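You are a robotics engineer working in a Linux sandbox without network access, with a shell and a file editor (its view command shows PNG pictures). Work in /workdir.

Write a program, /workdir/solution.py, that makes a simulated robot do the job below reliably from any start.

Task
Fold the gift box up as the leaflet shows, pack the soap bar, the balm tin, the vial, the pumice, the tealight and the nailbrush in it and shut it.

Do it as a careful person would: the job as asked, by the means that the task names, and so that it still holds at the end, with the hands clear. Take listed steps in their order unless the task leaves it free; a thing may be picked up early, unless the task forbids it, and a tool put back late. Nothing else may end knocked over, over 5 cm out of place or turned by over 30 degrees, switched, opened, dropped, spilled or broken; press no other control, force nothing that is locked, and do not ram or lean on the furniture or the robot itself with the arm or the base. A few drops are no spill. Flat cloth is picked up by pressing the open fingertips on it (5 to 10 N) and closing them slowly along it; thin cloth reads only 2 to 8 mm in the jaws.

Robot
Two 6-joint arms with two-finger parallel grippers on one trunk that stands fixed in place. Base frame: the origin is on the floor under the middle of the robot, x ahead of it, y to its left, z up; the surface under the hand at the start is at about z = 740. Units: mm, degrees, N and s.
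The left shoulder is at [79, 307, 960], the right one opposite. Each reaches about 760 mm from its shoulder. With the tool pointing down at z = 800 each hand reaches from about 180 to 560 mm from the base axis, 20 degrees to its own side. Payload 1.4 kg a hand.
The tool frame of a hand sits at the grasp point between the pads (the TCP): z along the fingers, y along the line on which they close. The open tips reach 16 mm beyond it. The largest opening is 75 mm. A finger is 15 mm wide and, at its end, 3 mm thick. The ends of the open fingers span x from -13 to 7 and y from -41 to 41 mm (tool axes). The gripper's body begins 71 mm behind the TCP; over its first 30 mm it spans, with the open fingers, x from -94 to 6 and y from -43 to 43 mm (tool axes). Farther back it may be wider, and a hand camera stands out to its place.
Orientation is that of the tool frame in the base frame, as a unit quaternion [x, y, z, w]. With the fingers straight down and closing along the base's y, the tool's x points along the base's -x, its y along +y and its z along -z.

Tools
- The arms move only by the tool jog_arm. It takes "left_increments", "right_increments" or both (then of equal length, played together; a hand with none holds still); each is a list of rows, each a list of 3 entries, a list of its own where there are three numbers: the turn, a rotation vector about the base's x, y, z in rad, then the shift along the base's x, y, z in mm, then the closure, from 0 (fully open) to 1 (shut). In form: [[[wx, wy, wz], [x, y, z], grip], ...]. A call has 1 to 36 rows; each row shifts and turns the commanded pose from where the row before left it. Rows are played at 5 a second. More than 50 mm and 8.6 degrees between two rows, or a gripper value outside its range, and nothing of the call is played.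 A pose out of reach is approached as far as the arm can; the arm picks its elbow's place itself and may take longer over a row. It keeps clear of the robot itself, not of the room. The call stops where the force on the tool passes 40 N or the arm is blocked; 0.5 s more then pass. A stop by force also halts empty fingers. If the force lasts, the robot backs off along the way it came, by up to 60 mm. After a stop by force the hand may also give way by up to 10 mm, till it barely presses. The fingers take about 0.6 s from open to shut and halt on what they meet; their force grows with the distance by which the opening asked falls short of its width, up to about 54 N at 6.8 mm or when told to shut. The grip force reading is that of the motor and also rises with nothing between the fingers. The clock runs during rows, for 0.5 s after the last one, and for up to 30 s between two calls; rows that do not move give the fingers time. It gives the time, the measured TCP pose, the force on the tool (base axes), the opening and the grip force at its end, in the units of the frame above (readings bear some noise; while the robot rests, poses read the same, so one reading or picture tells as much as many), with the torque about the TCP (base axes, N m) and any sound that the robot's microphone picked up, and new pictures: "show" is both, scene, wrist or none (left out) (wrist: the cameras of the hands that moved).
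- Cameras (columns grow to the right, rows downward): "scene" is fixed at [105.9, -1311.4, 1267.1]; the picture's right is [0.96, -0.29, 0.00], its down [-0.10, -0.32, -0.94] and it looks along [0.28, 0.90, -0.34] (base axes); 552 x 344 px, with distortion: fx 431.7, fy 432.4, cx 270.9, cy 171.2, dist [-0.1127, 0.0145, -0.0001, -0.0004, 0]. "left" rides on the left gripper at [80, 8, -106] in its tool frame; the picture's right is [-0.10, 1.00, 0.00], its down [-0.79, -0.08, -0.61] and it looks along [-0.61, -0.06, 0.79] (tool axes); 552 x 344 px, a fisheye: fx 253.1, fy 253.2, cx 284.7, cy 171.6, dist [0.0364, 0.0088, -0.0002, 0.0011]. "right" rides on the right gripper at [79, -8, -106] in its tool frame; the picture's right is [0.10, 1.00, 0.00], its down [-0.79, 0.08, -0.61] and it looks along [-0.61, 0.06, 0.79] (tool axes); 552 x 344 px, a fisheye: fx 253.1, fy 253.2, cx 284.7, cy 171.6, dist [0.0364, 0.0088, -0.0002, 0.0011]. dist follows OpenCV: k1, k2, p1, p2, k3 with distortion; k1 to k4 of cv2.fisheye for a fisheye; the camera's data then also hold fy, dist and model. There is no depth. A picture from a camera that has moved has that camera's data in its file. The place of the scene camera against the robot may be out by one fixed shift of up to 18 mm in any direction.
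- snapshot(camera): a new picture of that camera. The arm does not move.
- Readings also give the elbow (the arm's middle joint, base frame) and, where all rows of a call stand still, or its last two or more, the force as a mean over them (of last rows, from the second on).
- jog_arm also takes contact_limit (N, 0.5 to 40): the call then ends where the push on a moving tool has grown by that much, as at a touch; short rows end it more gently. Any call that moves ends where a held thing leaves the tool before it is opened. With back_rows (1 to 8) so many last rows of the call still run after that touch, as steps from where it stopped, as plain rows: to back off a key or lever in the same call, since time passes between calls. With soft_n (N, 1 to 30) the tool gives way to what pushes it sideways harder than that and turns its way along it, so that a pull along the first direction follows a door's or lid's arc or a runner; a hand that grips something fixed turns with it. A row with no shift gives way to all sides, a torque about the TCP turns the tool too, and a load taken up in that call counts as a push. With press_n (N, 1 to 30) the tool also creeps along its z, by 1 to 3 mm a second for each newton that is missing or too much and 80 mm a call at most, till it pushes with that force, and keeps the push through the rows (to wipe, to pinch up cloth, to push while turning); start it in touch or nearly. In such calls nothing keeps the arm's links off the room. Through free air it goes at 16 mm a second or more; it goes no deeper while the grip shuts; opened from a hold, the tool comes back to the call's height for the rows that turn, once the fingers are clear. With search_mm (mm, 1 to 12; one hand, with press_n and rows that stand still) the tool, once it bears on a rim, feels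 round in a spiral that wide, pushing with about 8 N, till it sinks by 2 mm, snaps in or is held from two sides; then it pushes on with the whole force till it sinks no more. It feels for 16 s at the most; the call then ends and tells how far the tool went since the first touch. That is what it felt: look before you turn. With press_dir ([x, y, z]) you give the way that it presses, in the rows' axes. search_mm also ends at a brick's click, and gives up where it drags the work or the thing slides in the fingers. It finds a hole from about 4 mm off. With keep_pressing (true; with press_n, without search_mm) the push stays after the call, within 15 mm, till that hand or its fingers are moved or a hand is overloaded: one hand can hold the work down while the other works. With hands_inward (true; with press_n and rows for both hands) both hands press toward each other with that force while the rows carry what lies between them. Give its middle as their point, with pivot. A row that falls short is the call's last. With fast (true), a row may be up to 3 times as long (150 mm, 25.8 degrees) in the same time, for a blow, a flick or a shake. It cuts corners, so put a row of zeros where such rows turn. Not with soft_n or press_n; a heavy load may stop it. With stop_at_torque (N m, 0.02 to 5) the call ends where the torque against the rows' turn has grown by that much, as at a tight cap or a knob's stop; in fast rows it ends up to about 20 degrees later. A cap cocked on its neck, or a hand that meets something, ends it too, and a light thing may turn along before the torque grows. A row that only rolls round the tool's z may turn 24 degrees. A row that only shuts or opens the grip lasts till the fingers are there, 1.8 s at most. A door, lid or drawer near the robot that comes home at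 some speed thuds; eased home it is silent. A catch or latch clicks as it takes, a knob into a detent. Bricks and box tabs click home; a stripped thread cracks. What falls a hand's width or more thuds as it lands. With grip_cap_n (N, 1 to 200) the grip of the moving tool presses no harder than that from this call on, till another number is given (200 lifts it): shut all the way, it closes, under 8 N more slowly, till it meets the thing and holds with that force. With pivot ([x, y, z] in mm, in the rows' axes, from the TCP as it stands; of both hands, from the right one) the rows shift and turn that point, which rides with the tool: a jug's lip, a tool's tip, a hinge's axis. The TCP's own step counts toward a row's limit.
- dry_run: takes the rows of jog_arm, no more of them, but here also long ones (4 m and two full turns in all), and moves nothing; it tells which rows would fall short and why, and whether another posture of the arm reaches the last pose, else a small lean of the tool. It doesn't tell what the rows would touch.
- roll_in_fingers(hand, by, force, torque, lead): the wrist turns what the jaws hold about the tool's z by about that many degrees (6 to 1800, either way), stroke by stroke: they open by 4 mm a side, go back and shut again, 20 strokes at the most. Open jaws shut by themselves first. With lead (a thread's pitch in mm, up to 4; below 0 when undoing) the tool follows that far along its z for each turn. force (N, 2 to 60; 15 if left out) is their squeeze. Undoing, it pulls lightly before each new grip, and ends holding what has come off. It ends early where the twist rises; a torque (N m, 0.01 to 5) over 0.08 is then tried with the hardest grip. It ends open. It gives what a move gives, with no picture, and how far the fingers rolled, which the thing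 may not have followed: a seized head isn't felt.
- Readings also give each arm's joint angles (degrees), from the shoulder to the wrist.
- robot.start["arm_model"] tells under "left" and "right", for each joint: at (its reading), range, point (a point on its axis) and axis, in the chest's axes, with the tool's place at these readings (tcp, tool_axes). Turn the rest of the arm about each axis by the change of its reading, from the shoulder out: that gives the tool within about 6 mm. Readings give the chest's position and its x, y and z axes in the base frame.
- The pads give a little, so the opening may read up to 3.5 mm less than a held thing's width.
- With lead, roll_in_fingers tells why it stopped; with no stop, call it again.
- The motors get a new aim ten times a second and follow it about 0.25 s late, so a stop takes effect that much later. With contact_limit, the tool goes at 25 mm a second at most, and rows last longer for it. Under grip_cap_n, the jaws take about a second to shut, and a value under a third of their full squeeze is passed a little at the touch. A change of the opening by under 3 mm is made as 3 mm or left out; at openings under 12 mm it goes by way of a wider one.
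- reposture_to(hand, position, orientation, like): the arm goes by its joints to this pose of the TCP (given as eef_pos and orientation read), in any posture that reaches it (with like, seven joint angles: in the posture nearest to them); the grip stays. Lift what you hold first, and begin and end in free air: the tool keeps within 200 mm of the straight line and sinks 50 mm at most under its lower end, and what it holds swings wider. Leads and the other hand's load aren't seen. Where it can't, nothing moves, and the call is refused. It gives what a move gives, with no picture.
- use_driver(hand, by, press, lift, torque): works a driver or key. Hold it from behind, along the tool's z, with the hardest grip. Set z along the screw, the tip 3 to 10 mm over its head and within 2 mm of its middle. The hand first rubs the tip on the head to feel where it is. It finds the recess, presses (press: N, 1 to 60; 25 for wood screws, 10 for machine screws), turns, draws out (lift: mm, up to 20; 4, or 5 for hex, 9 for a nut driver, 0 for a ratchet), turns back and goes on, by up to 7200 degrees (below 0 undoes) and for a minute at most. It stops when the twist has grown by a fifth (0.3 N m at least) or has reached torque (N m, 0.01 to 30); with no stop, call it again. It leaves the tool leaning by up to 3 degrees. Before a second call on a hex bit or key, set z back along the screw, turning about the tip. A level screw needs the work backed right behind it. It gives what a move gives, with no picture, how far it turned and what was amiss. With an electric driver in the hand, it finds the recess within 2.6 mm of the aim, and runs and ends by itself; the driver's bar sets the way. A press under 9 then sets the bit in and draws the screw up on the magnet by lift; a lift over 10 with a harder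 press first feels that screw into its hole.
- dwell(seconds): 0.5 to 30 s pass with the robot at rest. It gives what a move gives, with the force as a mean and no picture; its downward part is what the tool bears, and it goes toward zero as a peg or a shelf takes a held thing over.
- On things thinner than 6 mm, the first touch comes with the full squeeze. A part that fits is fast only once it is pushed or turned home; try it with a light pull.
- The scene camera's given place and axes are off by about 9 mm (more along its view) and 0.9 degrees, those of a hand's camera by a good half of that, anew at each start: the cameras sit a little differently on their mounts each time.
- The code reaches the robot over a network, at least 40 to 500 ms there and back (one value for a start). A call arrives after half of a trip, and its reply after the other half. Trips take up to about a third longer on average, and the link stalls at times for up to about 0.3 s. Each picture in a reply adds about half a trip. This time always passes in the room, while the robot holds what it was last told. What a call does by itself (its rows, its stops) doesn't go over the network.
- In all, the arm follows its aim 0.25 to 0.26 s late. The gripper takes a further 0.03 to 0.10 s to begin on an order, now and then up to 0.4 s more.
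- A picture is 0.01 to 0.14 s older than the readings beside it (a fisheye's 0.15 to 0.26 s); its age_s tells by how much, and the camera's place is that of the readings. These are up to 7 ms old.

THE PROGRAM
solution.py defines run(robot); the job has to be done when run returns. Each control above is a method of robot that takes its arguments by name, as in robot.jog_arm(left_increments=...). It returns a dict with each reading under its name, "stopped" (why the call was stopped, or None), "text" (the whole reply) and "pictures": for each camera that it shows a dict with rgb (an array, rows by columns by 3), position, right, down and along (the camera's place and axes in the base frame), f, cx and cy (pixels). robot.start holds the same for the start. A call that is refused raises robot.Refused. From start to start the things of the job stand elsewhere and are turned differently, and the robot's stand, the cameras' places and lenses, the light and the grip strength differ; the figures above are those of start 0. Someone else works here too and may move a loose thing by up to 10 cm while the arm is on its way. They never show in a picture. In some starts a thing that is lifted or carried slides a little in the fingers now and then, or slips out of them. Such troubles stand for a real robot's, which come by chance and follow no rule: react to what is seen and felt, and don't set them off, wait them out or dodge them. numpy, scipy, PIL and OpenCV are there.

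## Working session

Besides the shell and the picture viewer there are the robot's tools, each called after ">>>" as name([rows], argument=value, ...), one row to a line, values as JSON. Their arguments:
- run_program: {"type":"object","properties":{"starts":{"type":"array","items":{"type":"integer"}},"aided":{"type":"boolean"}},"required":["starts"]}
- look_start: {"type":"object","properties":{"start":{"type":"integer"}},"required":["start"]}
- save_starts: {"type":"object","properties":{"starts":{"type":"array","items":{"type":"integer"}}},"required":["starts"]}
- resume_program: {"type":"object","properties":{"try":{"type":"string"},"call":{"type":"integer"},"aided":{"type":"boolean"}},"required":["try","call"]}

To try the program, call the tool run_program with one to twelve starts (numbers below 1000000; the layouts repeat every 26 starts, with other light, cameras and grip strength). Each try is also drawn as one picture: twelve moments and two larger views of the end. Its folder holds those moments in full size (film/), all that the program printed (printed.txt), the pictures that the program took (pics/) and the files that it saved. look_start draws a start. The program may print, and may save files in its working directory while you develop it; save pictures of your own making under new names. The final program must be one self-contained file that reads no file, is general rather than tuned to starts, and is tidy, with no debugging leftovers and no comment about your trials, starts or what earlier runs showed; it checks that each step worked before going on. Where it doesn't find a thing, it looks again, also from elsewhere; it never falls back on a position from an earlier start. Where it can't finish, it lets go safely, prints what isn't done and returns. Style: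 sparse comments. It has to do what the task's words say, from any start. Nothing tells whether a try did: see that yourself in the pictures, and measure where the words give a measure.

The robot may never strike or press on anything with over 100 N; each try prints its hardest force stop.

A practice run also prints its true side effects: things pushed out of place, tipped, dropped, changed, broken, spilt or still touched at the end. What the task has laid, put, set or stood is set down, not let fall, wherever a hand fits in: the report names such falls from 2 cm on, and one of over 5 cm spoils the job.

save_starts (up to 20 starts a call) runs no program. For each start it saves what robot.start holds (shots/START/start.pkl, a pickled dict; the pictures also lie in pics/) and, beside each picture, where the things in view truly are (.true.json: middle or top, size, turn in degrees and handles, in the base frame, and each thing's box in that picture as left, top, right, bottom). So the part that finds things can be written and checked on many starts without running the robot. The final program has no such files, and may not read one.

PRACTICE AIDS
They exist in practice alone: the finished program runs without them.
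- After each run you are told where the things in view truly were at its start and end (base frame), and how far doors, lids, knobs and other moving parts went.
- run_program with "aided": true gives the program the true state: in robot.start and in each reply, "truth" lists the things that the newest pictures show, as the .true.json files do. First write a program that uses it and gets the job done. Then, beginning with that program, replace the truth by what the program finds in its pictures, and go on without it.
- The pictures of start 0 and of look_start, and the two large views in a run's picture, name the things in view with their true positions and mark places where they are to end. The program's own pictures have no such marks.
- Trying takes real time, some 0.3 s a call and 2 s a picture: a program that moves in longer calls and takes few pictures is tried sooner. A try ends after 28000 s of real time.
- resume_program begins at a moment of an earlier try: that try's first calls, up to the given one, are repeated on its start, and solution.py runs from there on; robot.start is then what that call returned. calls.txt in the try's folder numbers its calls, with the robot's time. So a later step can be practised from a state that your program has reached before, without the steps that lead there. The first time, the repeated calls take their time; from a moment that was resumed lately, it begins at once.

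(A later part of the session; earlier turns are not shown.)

```bash
cd /workdir && cat src/f_moves.py src/g_look.py
```

```text
# ---------------------------------------------------------------- keeping clear


def make_hand():
    """Balls that cover a hand: place in the tool frame, radius, and the finger that carries each (or 0)."""
    balls = []
    for s in (1, -1):
        for h, t in ((2, 3.2), (14, 5.5), (28, 8.3), (42, 13.5), (56, 19), (68, 24)):
            balls += [(7 - t / 2, s * t / 2, 16 - h, t / 2, s), (-h / 2, s * t / 3, 16 - h, 1 + t / 3, s),
                      (-5 - h, s * t / 4, 16 - h, 1 + t / 3, s)]
    balls += [(x, y, -86, 19, 0) for x in (-79, -44, -9) for y in (-28, 0, 28)]
    balls += [(-79, y, -60, 16, 0) for y in (-10, 10)]
    balls += [(x, y, -115, 16, 0) for x in (-66, -22) for y in (-47, 47)]
    return np.array(balls + [(-44, 0, -125, 36, 0), (-44, 0, -166, 46, 0), (72, 0, -128, 26, 0), (30, 0, -135, 22, 0)], float)


HAND = make_hand()
FINGERS = int(np.count_nonzero(HAND[:, 4]))
LINK_RADII = vec(42, 38, 38, 38, 38, 42)
# Something to stay above: middle, heading, half sizes and top.
Block = namedtuple("Block", "at turn half top")
TRUNK = Block(vec(-145, 0), 0, vec(300, 420), 850)
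PARKED = vec(-12, 0, 90, 75, 90, 0)


def tool(yaw, lean_u=0.0, lean_v=0.0):
    """Tool axes: the fingers' slanted edge faces yaw, and the hand leans toward +u and +v by so many degrees."""
    return spin(vec(-lean_v, lean_u, 0)) @ rz(yaw) @ DOWN


def closure(width):
    return 1 - width / 75


def low_corner(R, y=0.0):
    """The lowest point of a fingertip's end."""
    return vec(-0.5 - 7 * np.clip(R[2, 0] / 0.1, -1, 1), y, 16)


def make_skin():
    """Points on the four long edges of the shut fingers, from the middle of their tip."""
    h = np.arange(0, 71, 2.0)
    thick = np.interp(h, (0, 30, 40, 71), (3, 8.3, 12.8, 25.6))
    return np.concatenate([np.c_[x, s * thick, -h] for s in (1, -1) for x in (7.5 + 0 * h, -7.5 - h)])


FINGER_SKIN = make_skin()


def by_cost(*ranges):
    """All combinations of (values, best, cost per unit), the cheapest first."""
    grid = np.array(np.meshgrid(*[r[0] for r in ranges], indexing="ij"), float).reshape(len(ranges), -1).T
    cost = sum(((grid[:, k] - best) * weight) ** 2 for k, (_, best, weight) in enumerate(ranges))
    return grid[np.argsort(cost, kind="stable")]


def gap_between(a, b):
    """Between two arms' balls; the robot itself keeps 10 mm free, going by its readings."""
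    reach = a[:, None, 3] + b[None, :, 3]
    return min((cdist(a[:, :3], b[:, :3]) - reach).min() - 4, (cdist(a[:, 4:], b[:, 4:]) - reach).min() - 12)


def paces(a, b):
    """The distance between two sets of joint angles, in steps of about a centimetre."""
    return np.abs((b - a) / (1.5, 1.5, 2, 3, 4, 6)).max(-1)


def grow_path(arm, goal, clear):
    """Grow two random trees of joint angles toward each other."""
    random, trees = np.random.default_rng(0), [[[arm.goal]], [[goal]]]

    def extend(tree, q):
        branch = tree[int(np.argmin(paces(np.array([b[-1] for b in tree]), q)))]
        q = branch[-1] + (q - branch[-1]) * min(1, 5 / (paces(branch[-1], q) + 1e-9))
        if arm.room(q) > 0 and clear(branch[-1], q):
            tree.append(branch + [q])
            return True

    for k in range(900):
        near, far = trees[k % 2], trees[1 - k % 2]
        if extend(near, near[random.integers(len(near))][-1] + random.normal(size=6) * (12, 12, 16, 24, 24, 36)):
            while extend(far, near[-1][-1]):
                if paces(far[-1][-1], near[-1][-1]) < 1e-3:
                    rough, path = trees[0][-1] + trees[1][-1][-2::-1], [arm.goal]
                    while len(rough) > 1:
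                        rough = rough[next(n for n in range(len(rough) - 1, 0, -1) if n == 1 or clear(rough[0], rough[n])):]
                        path.append(rough[0])
                    return path


class Mover(Cell):
    """Chooses poses that are in reach and clear, and travels between them."""

    def __init__(self, robot):
        super().__init__(robot)
        self.blocks = {"trunk": TRUNK}
        self.holder = None

    def balls(self, arm, q=None, grip=None):
        """Balls over hand and forearm: true place, radius, and place as the readings have it."""
        local = HAND[:, :3] + np.outer(HAND[:, 4], (0, 37.5 * (1 - (arm.grip if grip is None else grip)), 0))
        share, q = np.linspace(0, 1, len(LINK_RADII))[:, None], arm.goal if q is None else q
        true, read = [np.r_[p + local @ R.T, at[3] + share * (at[2] - at[3])] for p, R, at, _ in (arm.true_chain(q), arm.chain(q))]
        return np.c_[true, np.r_[HAND[:, 3], LINK_RADII], read]

    def gap_to_box(self, balls, angles, skip=()):
        P, gap = (balls[:, :3] - vec(*self.box[:2], TABLE)) @ rz(self.box[2]), np.inf
        for name, (R, t) in fold_frames(angles).items():
            if name not in skip:
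                X = (P - t) @ R
                gap = min(gap, (np.hypot(np.maximum(outside(name, X[:, :2]), 0), X[:, 2] - CARD / 2) - balls[:, 3]).min())
        return gap - CARD / 2

    def gap_to_trunk(self, balls):
        return self.gap_to_room(balls[:, [4, 5, 6, 3]], [TRUNK], -np.inf) - 11

    def gap_to_room(self, balls, blocks=None, floor=TABLE):
        gap = (balls[:, 2] - balls[:, 3]).min() - floor
        for block in blocks or self.blocks.values():
            X = np.abs((balls[:, :2] - block.at) @ rz(block.turn)[:2, :2]) - block.half
            X = np.c_[X, balls[:, 2] - block.top]
            gap = min(gap, (np.linalg.norm(np.maximum(X, 0), axis=1) + np.minimum(X.max(1), 0) - balls[:, 3]).min())
        return gap

    def rate(self, arm, aims, avoid=None, shapes=None, least=-np.inf):
        """The least room along aims (mm, or like amounts), and the balls that the arm sweeps."""
        q, grip, room, swept = None, arm.grip, np.inf if aims else -np.inf, []
        for aim in aims:
            q, free = arm.solve(*self.tool_pose(aim), q)
            room = min(room, 2.5 * free)
            if room < least:
                break
            grip = grip if aim.grip is None else aim.grip
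            balls = self.balls(arm, q, grip)
            lead = arm.strain(q, aim.point, rz(self.box[2]) @ aim.push)
            swept += [balls[9:], self.balls(arm, q + lead, grip)[FINGERS:] if aim.push.any() else balls[-1:]]
            room = min(room, 2.5 * arm.room(q + lead), self.gap_to_room(balls[FINGERS:]), 2 + self.gap_to_trunk(np.concatenate(swept[-2:])),
                       self.gap_to_room(balls[:FINGERS][HAND[:FINGERS, 2] < -20]),
                       *[self.gap_to_box(balls[FINGERS:], shape) for shape in ([aim.shape or self.angles] + (shapes or []))])
            if avoid is not None:
                room = min(room, *[gap_between(b, avoid) for b in swept[-2:]])
            if room < least:
                break
        return room, np.concatenate(swept or [np.zeros((0, 7))])

    def fitting(self, arm, options, make, enough=14, **limits):
        """(room, option, swept balls): first those with room enough, in their order, then the tight ones."""
        tight = []
        for option in options:
            room, swept = self.rate(arm, make(*option), least=2, **limits)
            if room >= enough:
                yield room, option, swept
            elif room >= 2:
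                tight.append((room, option, swept))
        yield from sorted(tight, key=lambda t: -t[0])

    def choose(self, arm, options, make, **limits):
        for _, option, _ in self.fitting(arm, options, make, **limits):
            return option
        raise Trouble(f"the {arm.name} hand has no room for its next move")

    def way(self, arm, goal, grip):
        """Joint angles to pass through on a clear way to the goal, or None."""
        others, known = self.balls(self.other(arm)), {}

        def gap(q):
            balls = self.balls(arm, q, grip)
            return vec(self.gap_to_room(balls), self.gap_to_box(balls, self.angles), gap_between(balls, others), self.gap_to_trunk(balls))

        ends = [(q, np.maximum(gap(q) - (3, 3, 1, 2), (-30, -30, -2, -3))) for q in (arm.goal, goal)]

        def free(q):
            need = np.min([least + max(0, paces(q, end) - 4) * vec(1, 1, 0.5, 0.3) for end, least in ends] + [(14, 14, 14, 5)], axis=0)
            return (gap(q) > need).all()

        def clear(a, b):
            key = a.tobytes() + b.tobytes()
            if key not in known:
                count = int(paces(a, b)) + 1
                known[key] = all(free(a + (b - a) * k / count) for k in sorted(range(1, count + 1), key=lambda k: k * 7 % count))
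            return known[key]

        def asides(q):
            shifts = [vec(-out, -up, -fold, 0, 0, 0) for out in (0, 20, 45) for up, fold in ((0, 0), (8, 0), (18, 0), (30, -10))]
            return [np.clip(q + d, arm.low + 2, arm.high - 2) for d in shifts]

        paths = sorted(([arm.goal, a, b, goal] for a in asides(arm.goal) for b in asides(goal)),
                       key=lambda path: sum(map(paces, path, path[1:])))
        path = next((p for p in paths if clear(p[0], p[1]) and clear(p[2], p[3]) and clear(p[1], p[2])), None)
        path = path or grow_path(arm, goal, clear)
        return path and path[1:]

    def travel(self, arm, goal, grip=None, alone=False, **options):
        """Go through free air to joint angles or an aim, sending the other arm aside if need be."""
        self.leave(arm)
        if isinstance(goal, Aim):
            goal, grip = self.joints(arm, goal), goal.grip
        grip, other = arm.grip if grip is None else grip, self.other(arm)
        if not alone and not other.exit and gap_between(self.balls(arm, goal, grip), self.balls(other)) < 20:
            self.park(other)
        path = self.way(arm, goal, min(grip, arm.grip))
        if path is None and not alone:
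            self.park(other)
            path = self.way(arm, goal, min(grip, arm.grip))
        if path is None:
            raise Trouble(f"the {arm.name} hand finds no clear way")
        track, q0 = [], arm.goal
        for q in path:
            poses = [arm.chain(q0 + t * (q - q0))[:2] for t in np.linspace(0, 1, 7)]
            size = max(max(np.linalg.norm(b[0] - a[0]) / 40, np.linalg.norm(spin_of(b[1] @ a[1].T)) / 7.5)
                       for a, b in zip(poses, poses[1:]))
            count = int(np.ceil(6 * size - 1e-6))
            track += [(q0 + (q - q0) * k / count, grip, np.zeros(6)) for k in range(1, count + 1)]
            q0 = q
        return self.run({arm: track or [(goal, grip, np.zeros(6))]}, **{"rest": 1, **options})

    def park(self, arm):
        self.travel(arm, PARKED, alone=True)

    def run(self, tracks, **options):
        """Play tracks that must not be stopped."""
        reply = self.play(tracks, **options)
        if reply["stopped"]:
            raise Trouble("a move was stopped: " + str(reply["stopped"]))
        for key in reply:
            if "out of reach" in key:
                raise Trouble(f"{key}: {reply[key]}")
        return reply

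    def move(self, arm, aims, step=12.0, **options):
        return self.together({arm: aims}, step, **options)

    def together(self, plans, step=12.0, **options):
        return self.run(self.sweep(plans, step), **options)

    def insist(self, arm, aims, step, **options):
        """Move through aims although card slides between the pads."""
        for aim in aims:
            for _ in range(3):
                stopped = self.play(self.sweep({arm: [aim]}, step), **options)["stopped"]
                if not stopped:
                    break
                if "held thing" not in stopped:
                    raise Trouble("a move was stopped: " + stopped)

    def leave(self, *arms):
        """Let go of the box."""
        plans = {arm: arm.exit for arm in arms if arm.exit}
        for arm in plans:
            arm.exit, self.holder = [], None if arm is self.holder else self.holder
        if len({len(aims) for aims in plans.values()}) > 1:
            groups = [{arm: aims} for arm, aims in plans.items()]
        else:
            groups = [plans] if plans else []
        for group in groups:
            self.together({arm: aims[:-1] for arm, aims in group.items()}, rest=2)
            self.together({arm: aims[-1:] for arm, aims in group.items()}, 14)

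    def wait(self, seconds):
        return self.take(self.robot.dwell(seconds=seconds))

    def hold_aims(self, arm, force, u, v, yaw, lean_u, lean_v):
        R = tool(arm.side * yaw, lean_u, arm.side * lean_v)
        at, tip = vec(u, v, CARD), low_corner(R)
        return [Aim(at + (0, 0, 62), R, tip, 1.0), Aim(at + (0, 0, 9), R, tip), Aim(at, R, tip, push=vec(0, 0, -3)),
                Aim(at, R, tip, push=vec(0, 0, -force))]

    def prepare(self, arm, options, make, places, force):
        """Bring a hand to the start of its best option while the other presses the box's floor down at one of the places."""
        other, best = self.other(arm), (0, None, None)
        leans = by_cost((range(-80, 81, 20), -20, 0.4), (range(-45, 16, 15), -10, 1), (range(0, 41, 10), 20, 1),
                        (range(len(places)), 0, 15))
        holds = [(*places[int(k)], *o) for *o, k in leans[:200]]
        if self.holder is other and self.held[:2] in places:
            holds.insert(0, self.held)

        def pressing(*hold):
            down = self.hold_aims(other, force, *hold)
            p, R = self.tool_pose(down[-1])
            fingers = np.c_[p + HAND[:FINGERS, :3] @ R.T, HAND[:FINGERS, 3]]
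            return down[::-3] if min(self.gap_to_box(fingers, shape, ("floor",)) for shape in shapes) > 6 else []

        for room, option, swept in islice(self.fitting(arm, options, make), 8):
            shapes = [aim.shape for aim in make(*option) if aim.shape] + [self.angles]
            free, hold, _ = next(self.fitting(other, holds, pressing, 10, avoid=swept, shapes=shapes), (0, None, None))
            best = max(best, (min(room, free), option, hold), key=lambda b: b[0])
            if best[0] >= 10:
                break
        self.note(arm, best)
        room, option, hold = best
        if option is None:
            raise Trouble(f"the {arm.name} hand has no room for its next move")
        if self.holder is not other or hold is not self.held:
            self.leave(other)
        self.travel(arm, make(*option)[0])
        down = self.hold_aims(other, force, *hold)
        if self.holder is None:
            self.travel(other, down[0], alone=True)
            self.move(other, down[1:2], 16)
        self.move(other, down[3 if self.holder else 2:], 5, rest=1)
        self.holder, self.held, self.pressing = other, hold, down[-1]
        other.exit = [down[2], down[1], down[0]._replace(grip=None)]
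        return option

    def note(self, arm, best):
        pass


# ---------------------------------------------------------------- looking

# The table as a grid of cells: rows along x, columns along y.
CELL = 4.0
GRID = np.stack(np.meshgrid(np.arange(0, 1000, CELL), np.arange(-760, 760, CELL), indexing="ij"), -1)
# A hand picture with the joint angles that it was taken at.
Shot = namedtuple("Shot", "arm q pic")
# Views of the blank in postures like those of the work: target u and v, distance, yaw, pitch and sideways lean.
BLANK_VIEWS = ((60, 0, 340, -70, 0, 0), (-110, -30, 220, -105, 0, 0), (0, 60, 220, -35, 0, 35),
               (200, 0, 240, 0, 30, 0), (170, 60, 240, 0, 15, 30), (0, 60, 220, 105, 0, 0))


def from_above(pic, camera, xy, z):
    """A picture's colours at places on a level plane, and which of them it shows from steeply enough."""
    d = np.concatenate([xy, np.full(xy.shape[:-1] + (1,), z)], -1) - camera[0]
    uv = pic.pixels(d @ camera[1])
    rgb = cv2.remap(cv2.GaussianBlur(pic.rgb, (0, 0), 0.7), *uv.astype(np.float32).transpose(2, 0, 1), cv2.INTER_LINEAR)
    return rgb, pic.holds(uv) & (uv[..., 1] < 245) & (unit(d)[..., 2] < -0.42)


def stamp(outlines, yaw, size):
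    """Outlines turned by yaw and drawn as grid cells round the middle of a square."""
    mask = np.zeros((2 * size + 1,) * 2, np.uint8)
    for outline in outlines:
        cv2.fillPoly(mask, [np.rint(16 * ((outline @ rz(yaw)[:2, :2].T)[:, ::-1] / CELL + size)).astype(np.int32)], 1, shift=4)
    return mask


def best_match(votes, outlines, yaws):
    """Where outlines lie on cells that vote for them, with a rim of cells against: (share of agreement, place and yaw)."""
    size, found = int(max(np.linalg.norm(o, axis=1).max() for o in outlines) / CELL) + 8, []
    for yaw in yaws:
        mask = stamp(outlines, yaw, size)
        kernel = 2.0 * mask - cv2.dilate(mask, np.ones((13, 13)))
        score = cv2.filter2D(votes.astype(np.float32), -1, kernel, borderType=cv2.BORDER_CONSTANT) / np.abs(kernel).sum()
        found.append((score.max(), vec(*GRID[np.unravel_index(score.argmax(), score.shape)], yaw)))
    return max(found, key=lambda f: f[0])


class Looker(Mover):
    """Finds things with the hands' cameras."""

    def __init__(self, robot):
        super().__init__(robot)
        self.shots = []

    def photograph(self, arm, goal=None):
        if goal is not None:
            self.travel(arm, goal, 0.0, rest=2)
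        pic = Picture(self.robot.snapshot(camera=arm.name)["pictures"][arm.name])
        self.shots.append(Shot(arm, arm.q - BACKLASH * arm.trend, pic))
        return pic

    def votes(self, shots, judge, z=TABLE):
        """The mean over the pictures of what judge says of each cell's colour; 0 is no opinion."""
        total, count = 0.0, 1e-6
        for arm, q, pic in shots:
            rgb, shown = from_above(pic, arm.camera(q=q), GRID, z)
            vote = judge(rgb) * shown
            total, count = total + vote, count + np.abs(vote)
        return total / count

    def view_aim(self, arm, target, far, yaw, pitch, lean=0.0):
        """An aim from which the hand's camera has a point of the box frame in the clear part of its picture."""
        out = heading(self.to_world(target)[0] - arm.points[0]) - self.box[2]
        R = rz(out) @ ry(-pitch) @ rx(-arm.side * lean) @ rz(yaw) @ DOWN
        return Aim(target - far * R @ arm.mount[1] @ unit(vec(0, -0.3, 1)), R, arm.mount[0], 0.0)

    def view(self, arm, target, far, yaw, pitch, lean=0, shun=()):
        """The possible view that is nearest to the one asked for, and its yaw."""
        def aims(far, yaw, pitch, lean):
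            aim = self.view_aim(arm, target, far, yaw, pitch, lean)
            if any(abs(yaw - y) < 40 for y in shun) or aim.at[2] - target[2] < 0.55 * far:
                return []
            fingers = self.balls(arm, arm.solve(*self.tool_pose(aim))[0], 0.0)[:FINGERS]
            return [aim] if min(self.gap_to_box(fingers, self.angles), self.gap_to_room(fingers)) > 25 else []

        other = self.other(arm)
        views = by_cost((far + vec(-40, 0, 60), far, 0.3), (range(-105, 106, 35), yaw, 0.4), (range(-15, 46, 15), pitch, 1),
                        (np.unique([0, lean / 2, lean]), lean, 1.2))
        view = self.choose(arm, views, aims, enough=20, avoid=self.balls(other) if other.exit else None)
        return aims(*view)[0], view[1]

    def find_blank(self):
        """Look over the table till the flat blank is seen."""
        self.box, self.shots = vec(WORK[0], WORK[1], 0), []
        for inward, lift, pitch in ((38, 10, 0), (15, 0, 10), (55, 0, 20)):
            for arm in self.arms.values():
                self.learn_mount(arm, self.photograph(arm, vec(inward, lift, 85, 95 - lift - pitch, 90, 0)))
                self.photograph(arm, vec(inward - 45, lift, 85, 90 - lift - pitch, 90, 0))
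            votes = self.votes(self.shots, lambda rgb: is_card(rgb) - 1.0 * is_ground(rgb))
            share, box = best_match(votes, [panel[3] for panel in PANELS.values()], range(-90, 91, 5))
            if share > 0.45:
                self.box = box
                self.forget_box(12, 3)
                return
        raise Trouble("the flat box is not to be seen")

    def calibrate(self):
        """Learn each arm's errors from views of the flat blank."""
        for arm in self.arms.values():
            s, good, bad = arm.side, 0, 0
            for u, v, far, yaw, pitch, lean in BLANK_VIEWS * 2:
                pic = self.photograph(arm, self.view(arm, vec(u, s * v, 0), far, s * yaw, pitch, lean)[0])
                self.learn_mount(arm, pic)
                good, bad = (good + 1, 0) if self.see_box(arm, pic) else (good, bad + 1)
                self.saw(arm, pic, {})
                if good == len(BLANK_VIEWS):
                    break
                if bad == 2:
                    self.find_blank()
            else:
                raise Trouble(f"the {arm.name} hand's camera does not make out the flat box")

    def look(self, arm, target, loose, far=330, mm=10, deg=4):
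        """Find the box's place and its loose creases (name: spread), from another side if need be."""
        before, tried = (self.box, self.angles, self.cover.copy()), []
        for _ in range(3):
            aim, yaw = self.view(arm, target, far, -35 * arm.side, 0, shun=tried)
            pic = self.photograph(arm, aim)
            tried.append(yaw)
            self.glimpse_box(arm, pic, loose, mm, deg)
            fit = self.see_box(arm, pic, {name: 4 for name in loose})
            self.saw(arm, pic, loose)
            if fit:
                return fit
            self.box, self.angles, self.cover = before[0], before[1], before[2].copy()
        raise Trouble("the box does not look as it should")

    def saw(self, *a):
        pass
```

```bash
cd /workdir && cat src/h_fold.py
```

```text
# ---------------------------------------------------------------- folding

UP = vec(0, 0, 1)
TAG = {1: "L", -1: "R"}
SHUT = 1.0


def grasp(name, u, v, way, flip):
    """A grip on a panel by its faces: the fingertips at the flat place (u, v), pointing along the heading way."""
    z, y = vec(cos(way), sin(way), 0), vec(0, 0, flip)
    return name, vec(u, v, CARD / 2), np.array([np.cross(y, z), y, z]).T


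def upright_grasp(name, s, u, w, lean, facing=1):
    """A grip from above on a side or an ear, w over the table, leaning toward +u, the slanted edge facing +u or -u."""
    return grasp(name + TAG[s], u, s * (104.9 + w), -s * (90 + lean), -s * facing)


def gripping(hold, shape, back=0.0, grip=None):
    name, at, R = hold
    Q, t = fold_frames(shape)[name]
    return Aim(Q @ (at - back * R[:, 2]) + t, Q @ R, TIP, grip, shape=shape)


def carried(aim, Q, about, shift=(0, 0, 0)):
    return aim._replace(at=Q @ (aim.at - about) + about + shift, R=Q @ aim.R)


def springs_to(held):
    """Where a crease comes to rest after it was held at an angle."""
    return max(0.0, 0.62 * held - 5.5)


class Folder(Looker):
    def arm_at(self, s):
        return self.left if s > 0 else self.right

    def shape(self, **angles):
        return {**self.angles, **angles}

    def pry(self, arm, R, pad, hinge, out, r, squeeze, lift, first, top):
        """Raise a flat panel's edge by friction with a pad, then get under it and swing it up to the angle top."""
        def edge(a, under, n, f):
            return Aim(hinge + r * (out * cos(a) + UP * sin(a)) - UP * under, R, pad,
                       push=-out * (n * cos(a) + f * sin(a)) + UP * (f * cos(a) - n * sin(a)))

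        def on_table(gap, n=0):
            return Aim(hinge + out * (r + gap), R, pad, push=-out * n - 3 * UP)

        def with_holder(aims, step):
            drag = [self.pressing._replace(push=self.pressing.push + 0.3 * out * max(0, -out @ aim.push)) for aim in aims]
            self.together({arm: aims, self.holder: drag}, step, rest=1)

        self.move(arm, [Aim(hinge + out * (r + 6) + UP * 10, R, pad)], 16)
        self.move(arm, [on_table(6), on_table(0)], 4)
        with_holder([on_table(0, squeeze)], 4)
        self.tell("squeezed", arm, pad)
        self.move(arm, [edge(a, 0, squeeze, lift * min(1, 2.7 * a / first)) for a in np.linspace(0, first, 9)[1:]], 4, rest=2)
        self.tell("pried", arm, pad)
        with_holder([Aim(hinge + out * (r + 8) + UP * 0.45 * r, R, pad)], 6)
        self.move(arm, [Aim(hinge + out * (r + 6) + UP, R, pad)], 6)
        self.tell("under", arm, pad)
        self.move(arm, [edge(a, 14, squeeze / 2 * (1 - a / 70), 0.75 * lift) for a in np.linspace(np.degrees(np.arcsin(18 / r)), top, 7)], 7)
        self.tell("up", arm, pad)

    def fold_side(self, s):
        arm, name, out = self.arm_at(s), "side" + TAG[s], vec(0, s, 0)
        hinge = vec(0, s * 106.4, 0.5)

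        def pose(lean):
            R = tool(0, lean, s * 12)
            return R, low_corner(R, s * 25)

        def push(a, f, lean):
            normal = UP * cos(a) - out * sin(a)
            return Aim(hinge + UP + 38 * (out * cos(a) + UP * sin(a)) - 1.5 * normal, *pose(lean), closure(50), f * normal, self.shape(**{name: a}))

        def outline(lean):
            start = Aim(hinge + out * 55.4 + UP * 62, *pose(lean), closure(50))
            return [start, start._replace(at=hinge + out * 49.4, push=-16 * out), push(90, 3, lean), push(165, 9, lean)]

        lean, = self.prepare(arm, by_cost((range(-45, 16, 5), -3, 1)), outline, [(0, -s * 28), (0, -s * 45)], 20)
        self.pry(arm, *pose(lean), hinge, out, 49.4, 16, 6, 38, 70)
        self.move(arm, [push(a, a / 18, lean) for a in range(75, 166, 15)], 10)
        self.wait(6)
        self.tell("over", arm)
        self.move(arm, [push(a, f, lean) for a, f in ((145, 2), (120, 0), (95, 0), (75, 0))] + [outline(lean)[0]._replace(at=hinge + out * 15 + UP * 68)], 16)
        self.angles[name] = 93.0

    def astride(self, hold, shape, width, back=0.0):
        """The grip for a shape, opened and shifted so that the panel as it stands is midway between the fingers."""
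        (name, at, R), aim = hold, gripping(hold, shape, back, closure(width))
        Q, t = fold_frames(self.angles)[name]
        across = [(Q @ (at + R @ (x, 0, -h)) + t - aim.at) @ aim.R[:, 1] for x, h in ((7, 0), (-8, 0), (7, 24), (-32, 24))]
        return aim._replace(at=aim.at + aim.R[:, 1] * (max(across) + min(across)) / 2)

    def take_hold(self, holds, shape, width=60, back=42):
        """Grip panels {arm: grasp}, which brings them to the shape."""
        for arm, hold in holds.items():
            self.travel(arm, self.astride(hold, shape, width, back), alone=bool(self.other(arm).exit), rest=0)
        self.together({arm: [self.astride(hold, shape, width)] for arm, hold in holds.items()}, 10, rest=1)
        self.together({arm: [self.astride(hold, shape, 24), gripping(hold, shape, grip=closure(14)), gripping(hold, shape, grip=SHUT)]
                       for arm, hold in holds.items()}, 5, rest=2)
        for arm, hold in holds.items():
            arm.hold = gripping(hold, shape)
            arm.exit = [self.astride(hold, shape, 45), self.astride(hold, shape, 45, back)]

    def hold_sides(self, arms, u=0, lean=-10):
        self.take_hold({arm: upright_grasp("side", arm.side, u, 18, lean) for arm in arms}, self.shape(sideL=88, sideR=88))
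        self.angles.update({"side" + TAG[arm.side]: 89.0 for arm in arms})

    def place(self, box):
        """With both sides in the hands, slide the box to a new place."""
        Q, shift = rz(box[2] - self.box[2]), self.to_box(vec(*box[:2], TABLE))[0]
        self.together({arm: [carried(arm.hold, Q, np.zeros(3), shift)] for arm in self.arms.values()}, 6, rest=2)
        self.box = np.array(box, float)
        self.settle(self.left, self.right)

    def tilt(self, e, top):
        """With both sides in the hands, rock the tray over its front (e = -1) or back crease, so the table bends that wall."""
        def at(arm, a, f):
            return carried(arm.hold, ry(e * a), vec(e * 76.6, 0, CARD / 2))._replace(push=-f * UP)

        self.together({arm: [at(arm, a, 1.5) for a in np.linspace(0, top, 7)[1:]] for arm in self.arms.values()}, 5)
        self.wait(5)
        self.tell("tilted", self.right)
        self.together({arm: [at(arm, a, 0) for a in np.linspace(top, 0, 7)[1:]] for arm in self.arms.values()}, 6, rest=2)
        self.angles["front" if e < 0 else "back"] = springs_to(top)

    def fold_ear(self, s, e, most, end):
        """Turn an ear in by strokes of the wrist, far enough that it springs back to the angle end."""
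        arm, name = self.arm_at(s), ("fear" if e < 0 else "bear")
        others = self.balls(self.other(arm))

        def shape(a):
            return self.shape(**{name + TAG[s]: a, "side" + TAG[s]: 88})

        def hold(facing, lean):
            return upright_grasp(name, s, e * (73.2 + (32 if facing == e else 46)), 32, e * lean, facing)

        def stroke(facing, lean):
            """The first and last angle in reach."""
            g, start = hold(facing, lean), self.angles[name + TAG[s]]
            fits = lambda a, back=0: self.rate(arm, [gripping(g, shape(a), back, SHUT)], others)[0] > 4
            first = next((a for a in start + np.arange(0, 26, 5) if fits(a) and fits(a, 32)), None)
            last = first
            while last is not None and last < most and fits(min(most, last + 5)):
                last = min(most, last + 5)
            return (-1 if first is None else last - 0.1 * abs(lean) - 0.1 * (first - start)), first, last, facing, lean

        for _ in range(3):
            score, first, last, *option = max(stroke(facing, lean) for facing in (e, -e) for lean in (0, -12, 12))
            self.note(arm, (score, (first or 0, last or 0, *option), None))
            if score < self.angles[name + TAG[s]] + 20:
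                break
            g = hold(*option)
            self.take_hold({arm: g}, shape(first), 50 if first > 70 else 65, 32)
            self.tell("ear", arm)
            self.move(arm, [gripping(g, shape(a)) for a in np.linspace(first, last, 2 + int((last - first) / 12))[1:]], 6)
            self.wait(5 if last > most - 8 else 2)
            self.tell("held", arm)
            rest = max(first, min(end, springs_to(last) + 6))
            self.move(arm, [gripping(g, shape(a)) for a in np.linspace(last, rest, 6)[1:]], 6)
            self.angles[name + TAG[s]] = min(end, springs_to(last))
            arm.exit = [self.astride(g, shape(rest), 32, back) for back in (0, 32)]
            self.leave(arm)
            self.tell("off")
            if last > most - 8:
                return
        raise Trouble("an ear is out of reach")

    def roll_front(self, arm):
        """Push the front wall up, then roll the inner wall over the ears between the fingers."""
        def axes(lean_u, lean_v):
            R = tool(-90 * arm.side, lean_u, arm.side * lean_v)
            return R, np.sign(R[0, 1])

        def raising(a, f, v, lean_u, lean_v, gap=0):
            (R, inward), shape = axes(lean_u * max(0, 1 - a / 90), lean_v), self.shape(front=a)
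            at = on_panel(shape, "inner", -180.5, v, 0.5) - (gap, 0, 0)
            return Aim(at, R, vec(-0.5, inward * 5.3, 3), SHUT, f * vec(cos(15), 0, sin(15)), shape)

        def rolling(a, f, v, lean_u, lean_v):
            top = np.clip(a - 12, a / 2, 90)
            (R, inward), shape = axes(0, lean_v), self.shape(front=90, top=top, inner=a - top)
            Q, t = fold_frames(shape)["inner"]
            at = Q @ vec(-168, v, 0) + t - (np.interp(a, (80, 100), (3, 0)), 0, 0)
            width = max(0, at[0] + 78.1 + np.interp(a, (90, 130), (4, 0)))
            push = f * vec(max(0, Q[0, 2]), 0, Q[2, 2])
            return Aim(at, R, low_corner(R, inward * (width / 2 + 1e-3)), closure(width), push, shape)

        start = self.angles["front"]

        def outline(*option):
            outside = raising(start, 0, *option, gap=10)
            return [outside._replace(at=outside.at + 25 * UP), outside, raising(60, 3, *option),
                    rolling(10, 5, *option), rolling(90, 7, *option), rolling(170, 7, *option)]

        options = by_cost(((-59, -20, 0, 20, 59), 20 * arm.side, 0.2), ((-10, 0, 10), -10, 1), ((0, 12), 0, 1))
        option = self.prepare(arm, options, outline, [(20, -arm.side * 45), (45, -arm.side * 60)], 18)
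        self.move(arm, outline(*option)[1:2] + [raising(start, 0, *option)], 8)
        self.move(arm, [raising(a, 3.5 - a / 60, *option) for a in np.linspace(start + 5, 90, 7)], 7, rest=2)
        self.tell("front up", arm)
        self.move(arm, [rolling(a, 4.5, *option) for a in range(15, 106, 15)], 5)
        down = rolling(105, 0, *option)
        down = down._replace(point=down.point * (1, 0, 1), at=vec(-56, option[0], 0), grip=closure(45))
        self.insist(arm, [down._replace(at=down.at + w * UP, push=-f * UP) for w, f in ((30, 7), (18, 8), (8, 8), (8, 2))], 5, rest=1)
        self.tell(f"rolled w{arm.width:.1f}", arm)
        end = down._replace(at=vec(-73.3, option[0], 7))
        for width in (32, 20):
            self.insist(arm, [end._replace(at=end.at + (width / 2 - 5, 0, 0), grip=closure(width), push=-2 * UP)], 3, rest=2)
            self.tell(f"closing w{arm.width:.1f}", arm)
        self.insist(arm, [end._replace(grip=SHUT)], 3, rest=3)
        self.tell(f"pinched w{arm.width:.1f}", arm)
        self.wait(2)
        arm.exit = [end._replace(grip=closure(36)), end._replace(at=end.at + 60 * UP, grip=None)]
        self.leave(arm)
        self.angles.update(front=90, top=90, inner=90, sideL=90, sideR=90, fearL=90, fearR=90)
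        self.tell("off")

    def press_top(self, arm):
        """Press the rolled wall down till its tabs click into the floor."""
        def aims(v, yaw):
            R = tool(arm.side * yaw, -2, arm.side * 5)
            at = vec(-70, arm.side * v, 52)
            return [Aim(at + 45 * UP, R, TIP, SHUT), Aim(at + 5 * UP, R), Aim(at, R, push=-3 * UP), Aim(at, R, push=-22 * UP)]

        down = aims(*self.choose(arm, by_cost(((0, 30, 55), 30, 0.3), ((-60, -30, 0, 30), 0, 0.3)), aims))
        self.travel(arm, down[0])
        self.move(arm, down[1:2], 10, rest=1)
        self.settle(arm)
        self.move(arm, down[2:], 4, rest=3)
        self.tell("pressed", arm)
        self.move(arm, down[2::-1], 8)

    def hold_wall(self, arm, avoid, shapes, force=5):
        """Grip the front wall or the hand's own side, clear of the other arm's sweep, and bear down on it."""
        def hold(wall, along, lean):
            if wall:
                return upright_grasp("side", arm.side, along, 20, -lean)
            name, at, R = grasp("front", -76.6 - 20, -arm.side * along, -arm.side * lean, arm.side)
            return name, at + (0, 0, 3.3), R

        def aims(*option):
            g = hold(*option)
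            fingers = self.balls(arm, arm.solve(*self.tool_pose(gripping(g, self.angles)))[0], closure(45))[:FINGERS]
            held = ("floor", g[0]) if option[0] else ("floor", "front", "top", "inner", "fearL", "fearR")
            clear = min(self.gap_to_box(fingers, shape, held) for shape in shapes) > 6
            return [gripping(g, self.angles, 44 / cos(option[2]), closure(45)), gripping(g, self.angles, 0, SHUT)] if clear else []

        options = by_cost(((0, 1), 1, 5), ((-75, -60, -45, -30, -15), -45, 0.3), ((0, 15, 30, 45, 55), 15, 0.6))
        best = max(((min(room, 14), -k, o) for k, o in enumerate(options)
                    for room in [self.rate(arm, aims(*o), avoid, shapes, 2)[0]]), key=lambda b: b[:2])
        self.note(arm, (best[0], best[2], None))
        if best[0] < 2:
            raise Trouble(f"the {arm.name} hand has no room to hold the box")
        self.take_hold({arm: hold(*best[2])}, self.angles, 45, 44 / cos(best[2][2]))
        self.move(arm, [arm.hold._replace(push=-force * UP)])
        arm.exit.insert(0, arm.hold)

    def raise_lid(self, arm):
        """Slip the fingers under a wing from the side and swing the back wall and the lid up."""
        s, name = arm.side, "wing" + TAG[arm.side]

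        def push(a, f, yaw, lean_u, lean_v, out=0):
            lid = np.interp(a, (0, 98, 135), (0, 8, 45))
            shape, R = self.shape(back=a - lid, lid=lid), tool(s * yaw, lean_u, s * lean_v)
            Q, t = fold_frames(shape)[name]
            at = Q @ vec(205, s * 126, 0) + t
            X = (at + FINGER_SKIN @ R.T - t) @ Q
            at = at - Q[:, 2] * X[outside(name, X[:, :2]) < 0, 2].max() + (0, s * out, 0)
            return Aim(at, R, TIP, SHUT, f * (Q[:, 2] - vec(0, s * max(0, cos(a)), 0)), shape)

        start = self.angles["back"] + self.angles["lid"]

        def outline(*pose):
            under = push(start - 5, 0, *pose, out=28)
            return [under._replace(at=under.at + (0, s * 12, 50), shape=None), under._replace(shape=None),
                    *[push(a, 1.5, *pose) for a in (start, 60, 90, 126)]]

        pose = self.choose(arm, by_cost((range(-60, 41, 20), 0, 0.3), ((-15, 0, 15), 0, 1), ((35, 45, 55), 45, 1)), outline)
        aims = outline(*pose)
        self.note(arm, (self.rate(arm, aims)[0], pose, None))
        self.leave(arm)
        self.travel(arm, aims[0])
        self.hold_wall(self.other(arm), self.rate(arm, aims)[1], [aim.shape for aim in aims[2:]])
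        self.move(arm, [aims[1], push(start - 5, 0, *pose)], 10)
        self.move(arm, [push(a, 2.5, *pose) for a in np.linspace(start + 10, 126, 10)], 9)
        self.wait(10)
        self.tell("lid", arm)
        self.move(arm, [push(a, 0, *pose) for a in (110, 90, 70, 50)] + [push(50, 0, *pose, out=45)], 14)
        self.angles.update(back=44, lid=12)
        self.tell("off")

    def hooking(self, hold, depth, shape):
        """Come down astride a panel of the leaning lid, draw it up to the shape with the rear finger, and grip it."""
        end, aims = gripping(hold, shape, grip=SHUT), []
        for t in np.linspace(0, 1, 5):
            now = gripping(hold, {n: a + t * (shape[n] - a) for n, a in self.angles.items()})
            width, at = 56 - 32 * t, now.at + depth * (end.R - now.R)[:, 2]
            aims.append(now._replace(at=at, R=end.R, point=TIP + (0, np.sign(end.R[0, 1]) * width / 2, 0), grip=closure(width)))
        behind = aims[0]._replace(at=aims[0].at + (14, 0, 0))
        return [behind._replace(at=behind.at + (depth + 22) * UP), behind, *aims[1:], end._replace(grip=closure(14)), end]

    def turn_lid_panel(self, arm, options, make):
        """Grip a wing or the flap and carry it through shapes, while the other hand holds the tray."""
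        def outline(*option):
            hold, depth, shapes = make(*option)
            return self.hooking(hold, depth, shapes[0]) + [gripping(hold, shape, grip=SHUT) for shape in shapes[1:]]

        option = self.choose(arm, options, outline, enough=9)
        (hold, depth, shapes), aims = make(*option), outline(*option)
        self.note(arm, (self.rate(arm, aims)[0], option, None))
        self.leave(self.other(arm))
        self.travel(arm, aims[0])
        self.hold_wall(self.other(arm), self.rate(arm, aims)[1], [shapes[0], shapes[-1]])
        self.move(arm, aims[1:2], 10, rest=1)
        self.move(arm, aims[2:8], 8, rest=2)
        self.tell("caught", arm)
        self.move(arm, aims[8:], 6)
        self.wait(5)
        self.tell("held", arm)
        name = hold[0]
        self.angles[name] = springs_to(shapes[-1][name])
        loose = {**shapes[-1], name: self.angles[name] + 4}
        self.move(arm, [gripping(hold, {**loose, name: a}) for a in np.linspace(shapes[-1][name], loose[name], 5)[1:]], 6)
        self.move(arm, [gripping(hold, loose, grip=closure(24))], rest=2)
        end = gripping(hold, self.angles)._replace(R=gripping(hold, loose).R)
        arm.exit = [end._replace(grip=closure(34)), end._replace(at=end.at - 45 * end.R[:, 2])]
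        self.leave(arm)
        self.tell("off")

    def fold_wing(self, s):
        name = "wing" + TAG[s]

        def make(tilt, lid):
            shapes = [self.shape(**{name: a}, back=80, lid=lid) for a in np.linspace(0, 146, 9)]
            return grasp(name, 234, s * 130, 180 + s * tilt, -s), 18, shapes

        self.turn_lid_panel(self.arm_at(s), by_cost(((32, 40, 48), 40, 1), ((10, 20, 30), 15, 0.5)), make)

    def bend_flap(self, arm):
        def make(top, v, tilt, flip, first, last):
            path = np.linspace((min(85, first - 18), max(18, first - 85), 0), (last - 8, 8, top), 9)
            shapes = [self.shape(back=back, lid=lid, flap=flap) for back, lid, flap in path]
            return grasp("flap", 284, arm.side * v, 180 + arm.side * tilt, flip), 26, shapes

        self.turn_lid_panel(arm, by_cost(((115, 125, 135), 135, 3), ((0, 35), 35, 0.1), ((-15, 0, 15), 0, 0.3), ((-1, 1), 0, 0),
                                         ((95, 105, 115), 105, 0.4), ((38, 48, 58), 52, 0.6)), make)

    def shut_lid(self, arm):
        """Draw the lid over with one finger's pad, tuck the flap in with the other finger, and press the lid home."""
        start, other, s = self.angles["back"] + self.angles["lid"], self.other(arm), arm.side

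        def push(a, f, v, slant, width=60, gap=0):
            back = np.interp(a, (start, 112), (self.angles["back"], 90))
            shape = self.shape(back=back, lid=a - back)
            Q, t = fold_frames(shape)["lid"]
            slope = np.interp(a, (60, 90, 103, 142, 157, 168, 169, 170), (62, 52, 40, 38, 66, 55, 72, 86))
            R = ry(slope) @ rz(-s * slant * np.interp(a, (142, 157), (1, 0))) @ np.array([(0, s, 0), (0, 0, s), (1, 0, 0)]).T
            over = np.interp(a, (103, 142), (16, 26))
            point, u = (vec(-0.5, s * width / 2, 16 - over), 270.5) if a < 142 else (vec(-0.5, s * width / 2, 16), 270.5 - over)
            down = np.interp(a, (start, 90, 103, 150), (0.5, 1, 3, 0)) * (gap == 0)
            return Aim(Q @ vec(u, s * v, 0) + t + gap * UP, R, point, closure(width), f * Q[:, 2] - down * Q[:, 0], shape)

        def outline(*option):
            return [push(start, 0, *option, gap=45), *[push(a, 2, *option) for a in (start, 75, 90, 103, 142, 157)],
                    push(168, 3, *option, 27), push(180, 15, *option)]

        option = self.choose(arm, by_cost(((15, 30, 45), 35, 0.3), ((0, 15, 30), 15, 0.5)), outline)
        aims = outline(*option)
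        self.note(arm, (self.rate(arm, aims)[0], option, None))
        self.travel(arm, aims[0])
        self.hold_wall(other, self.rate(arm, aims[:5])[1], [aim.shape for aim in aims[1:5:3]])
        self.move(arm, [push(start, 0, *option, gap=8)], 9)
        self.move(arm, [push(start, 0, *option)], 4, rest=1)
        self.tell("on", arm, aims[1].point)
        for a in (70, 88, 103):
            self.move(arm, [push(b, np.interp(b - start, (0, 25), (0, 1.5)), *option) for b in (a - 10, a)], 7, rest=1)
            self.tell(f"{a}", arm, aims[1].point)
        self.angles = aims[4].shape
        self.park(other)
        for a, f, w in ((111, 1, 60), (120, 1.5, 60), (131, 2, 60), (142, 2, 60), (150, 2, 60), (157, 1.5, 60), (157, 1.5, 38), (157, 1.5, 27), (163, 2, 27),
                        (168, 2.5, 27), (169, 2.5, 36), (170, 2.5, 60), (175, 3, 60), (180, 5, 60), (180, 10, 60), (180, 15, 60)):
            aim = push(a, f, *option, w)
            self.insist(arm, [aim], 5, rest=2)
            self.tell(f"{a} {f} {w}", arm, aim.point)
        self.wait(5)
        self.angles.update(back=90, lid=90)
        for h in (0, 10, 60):
            self.move(arm, [push(180, 0, *option, gap=h)], 5, rest=3)
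            self.tell(f"off {h}", arm, aim.point)

    def tell(self, *a):
        pass
```

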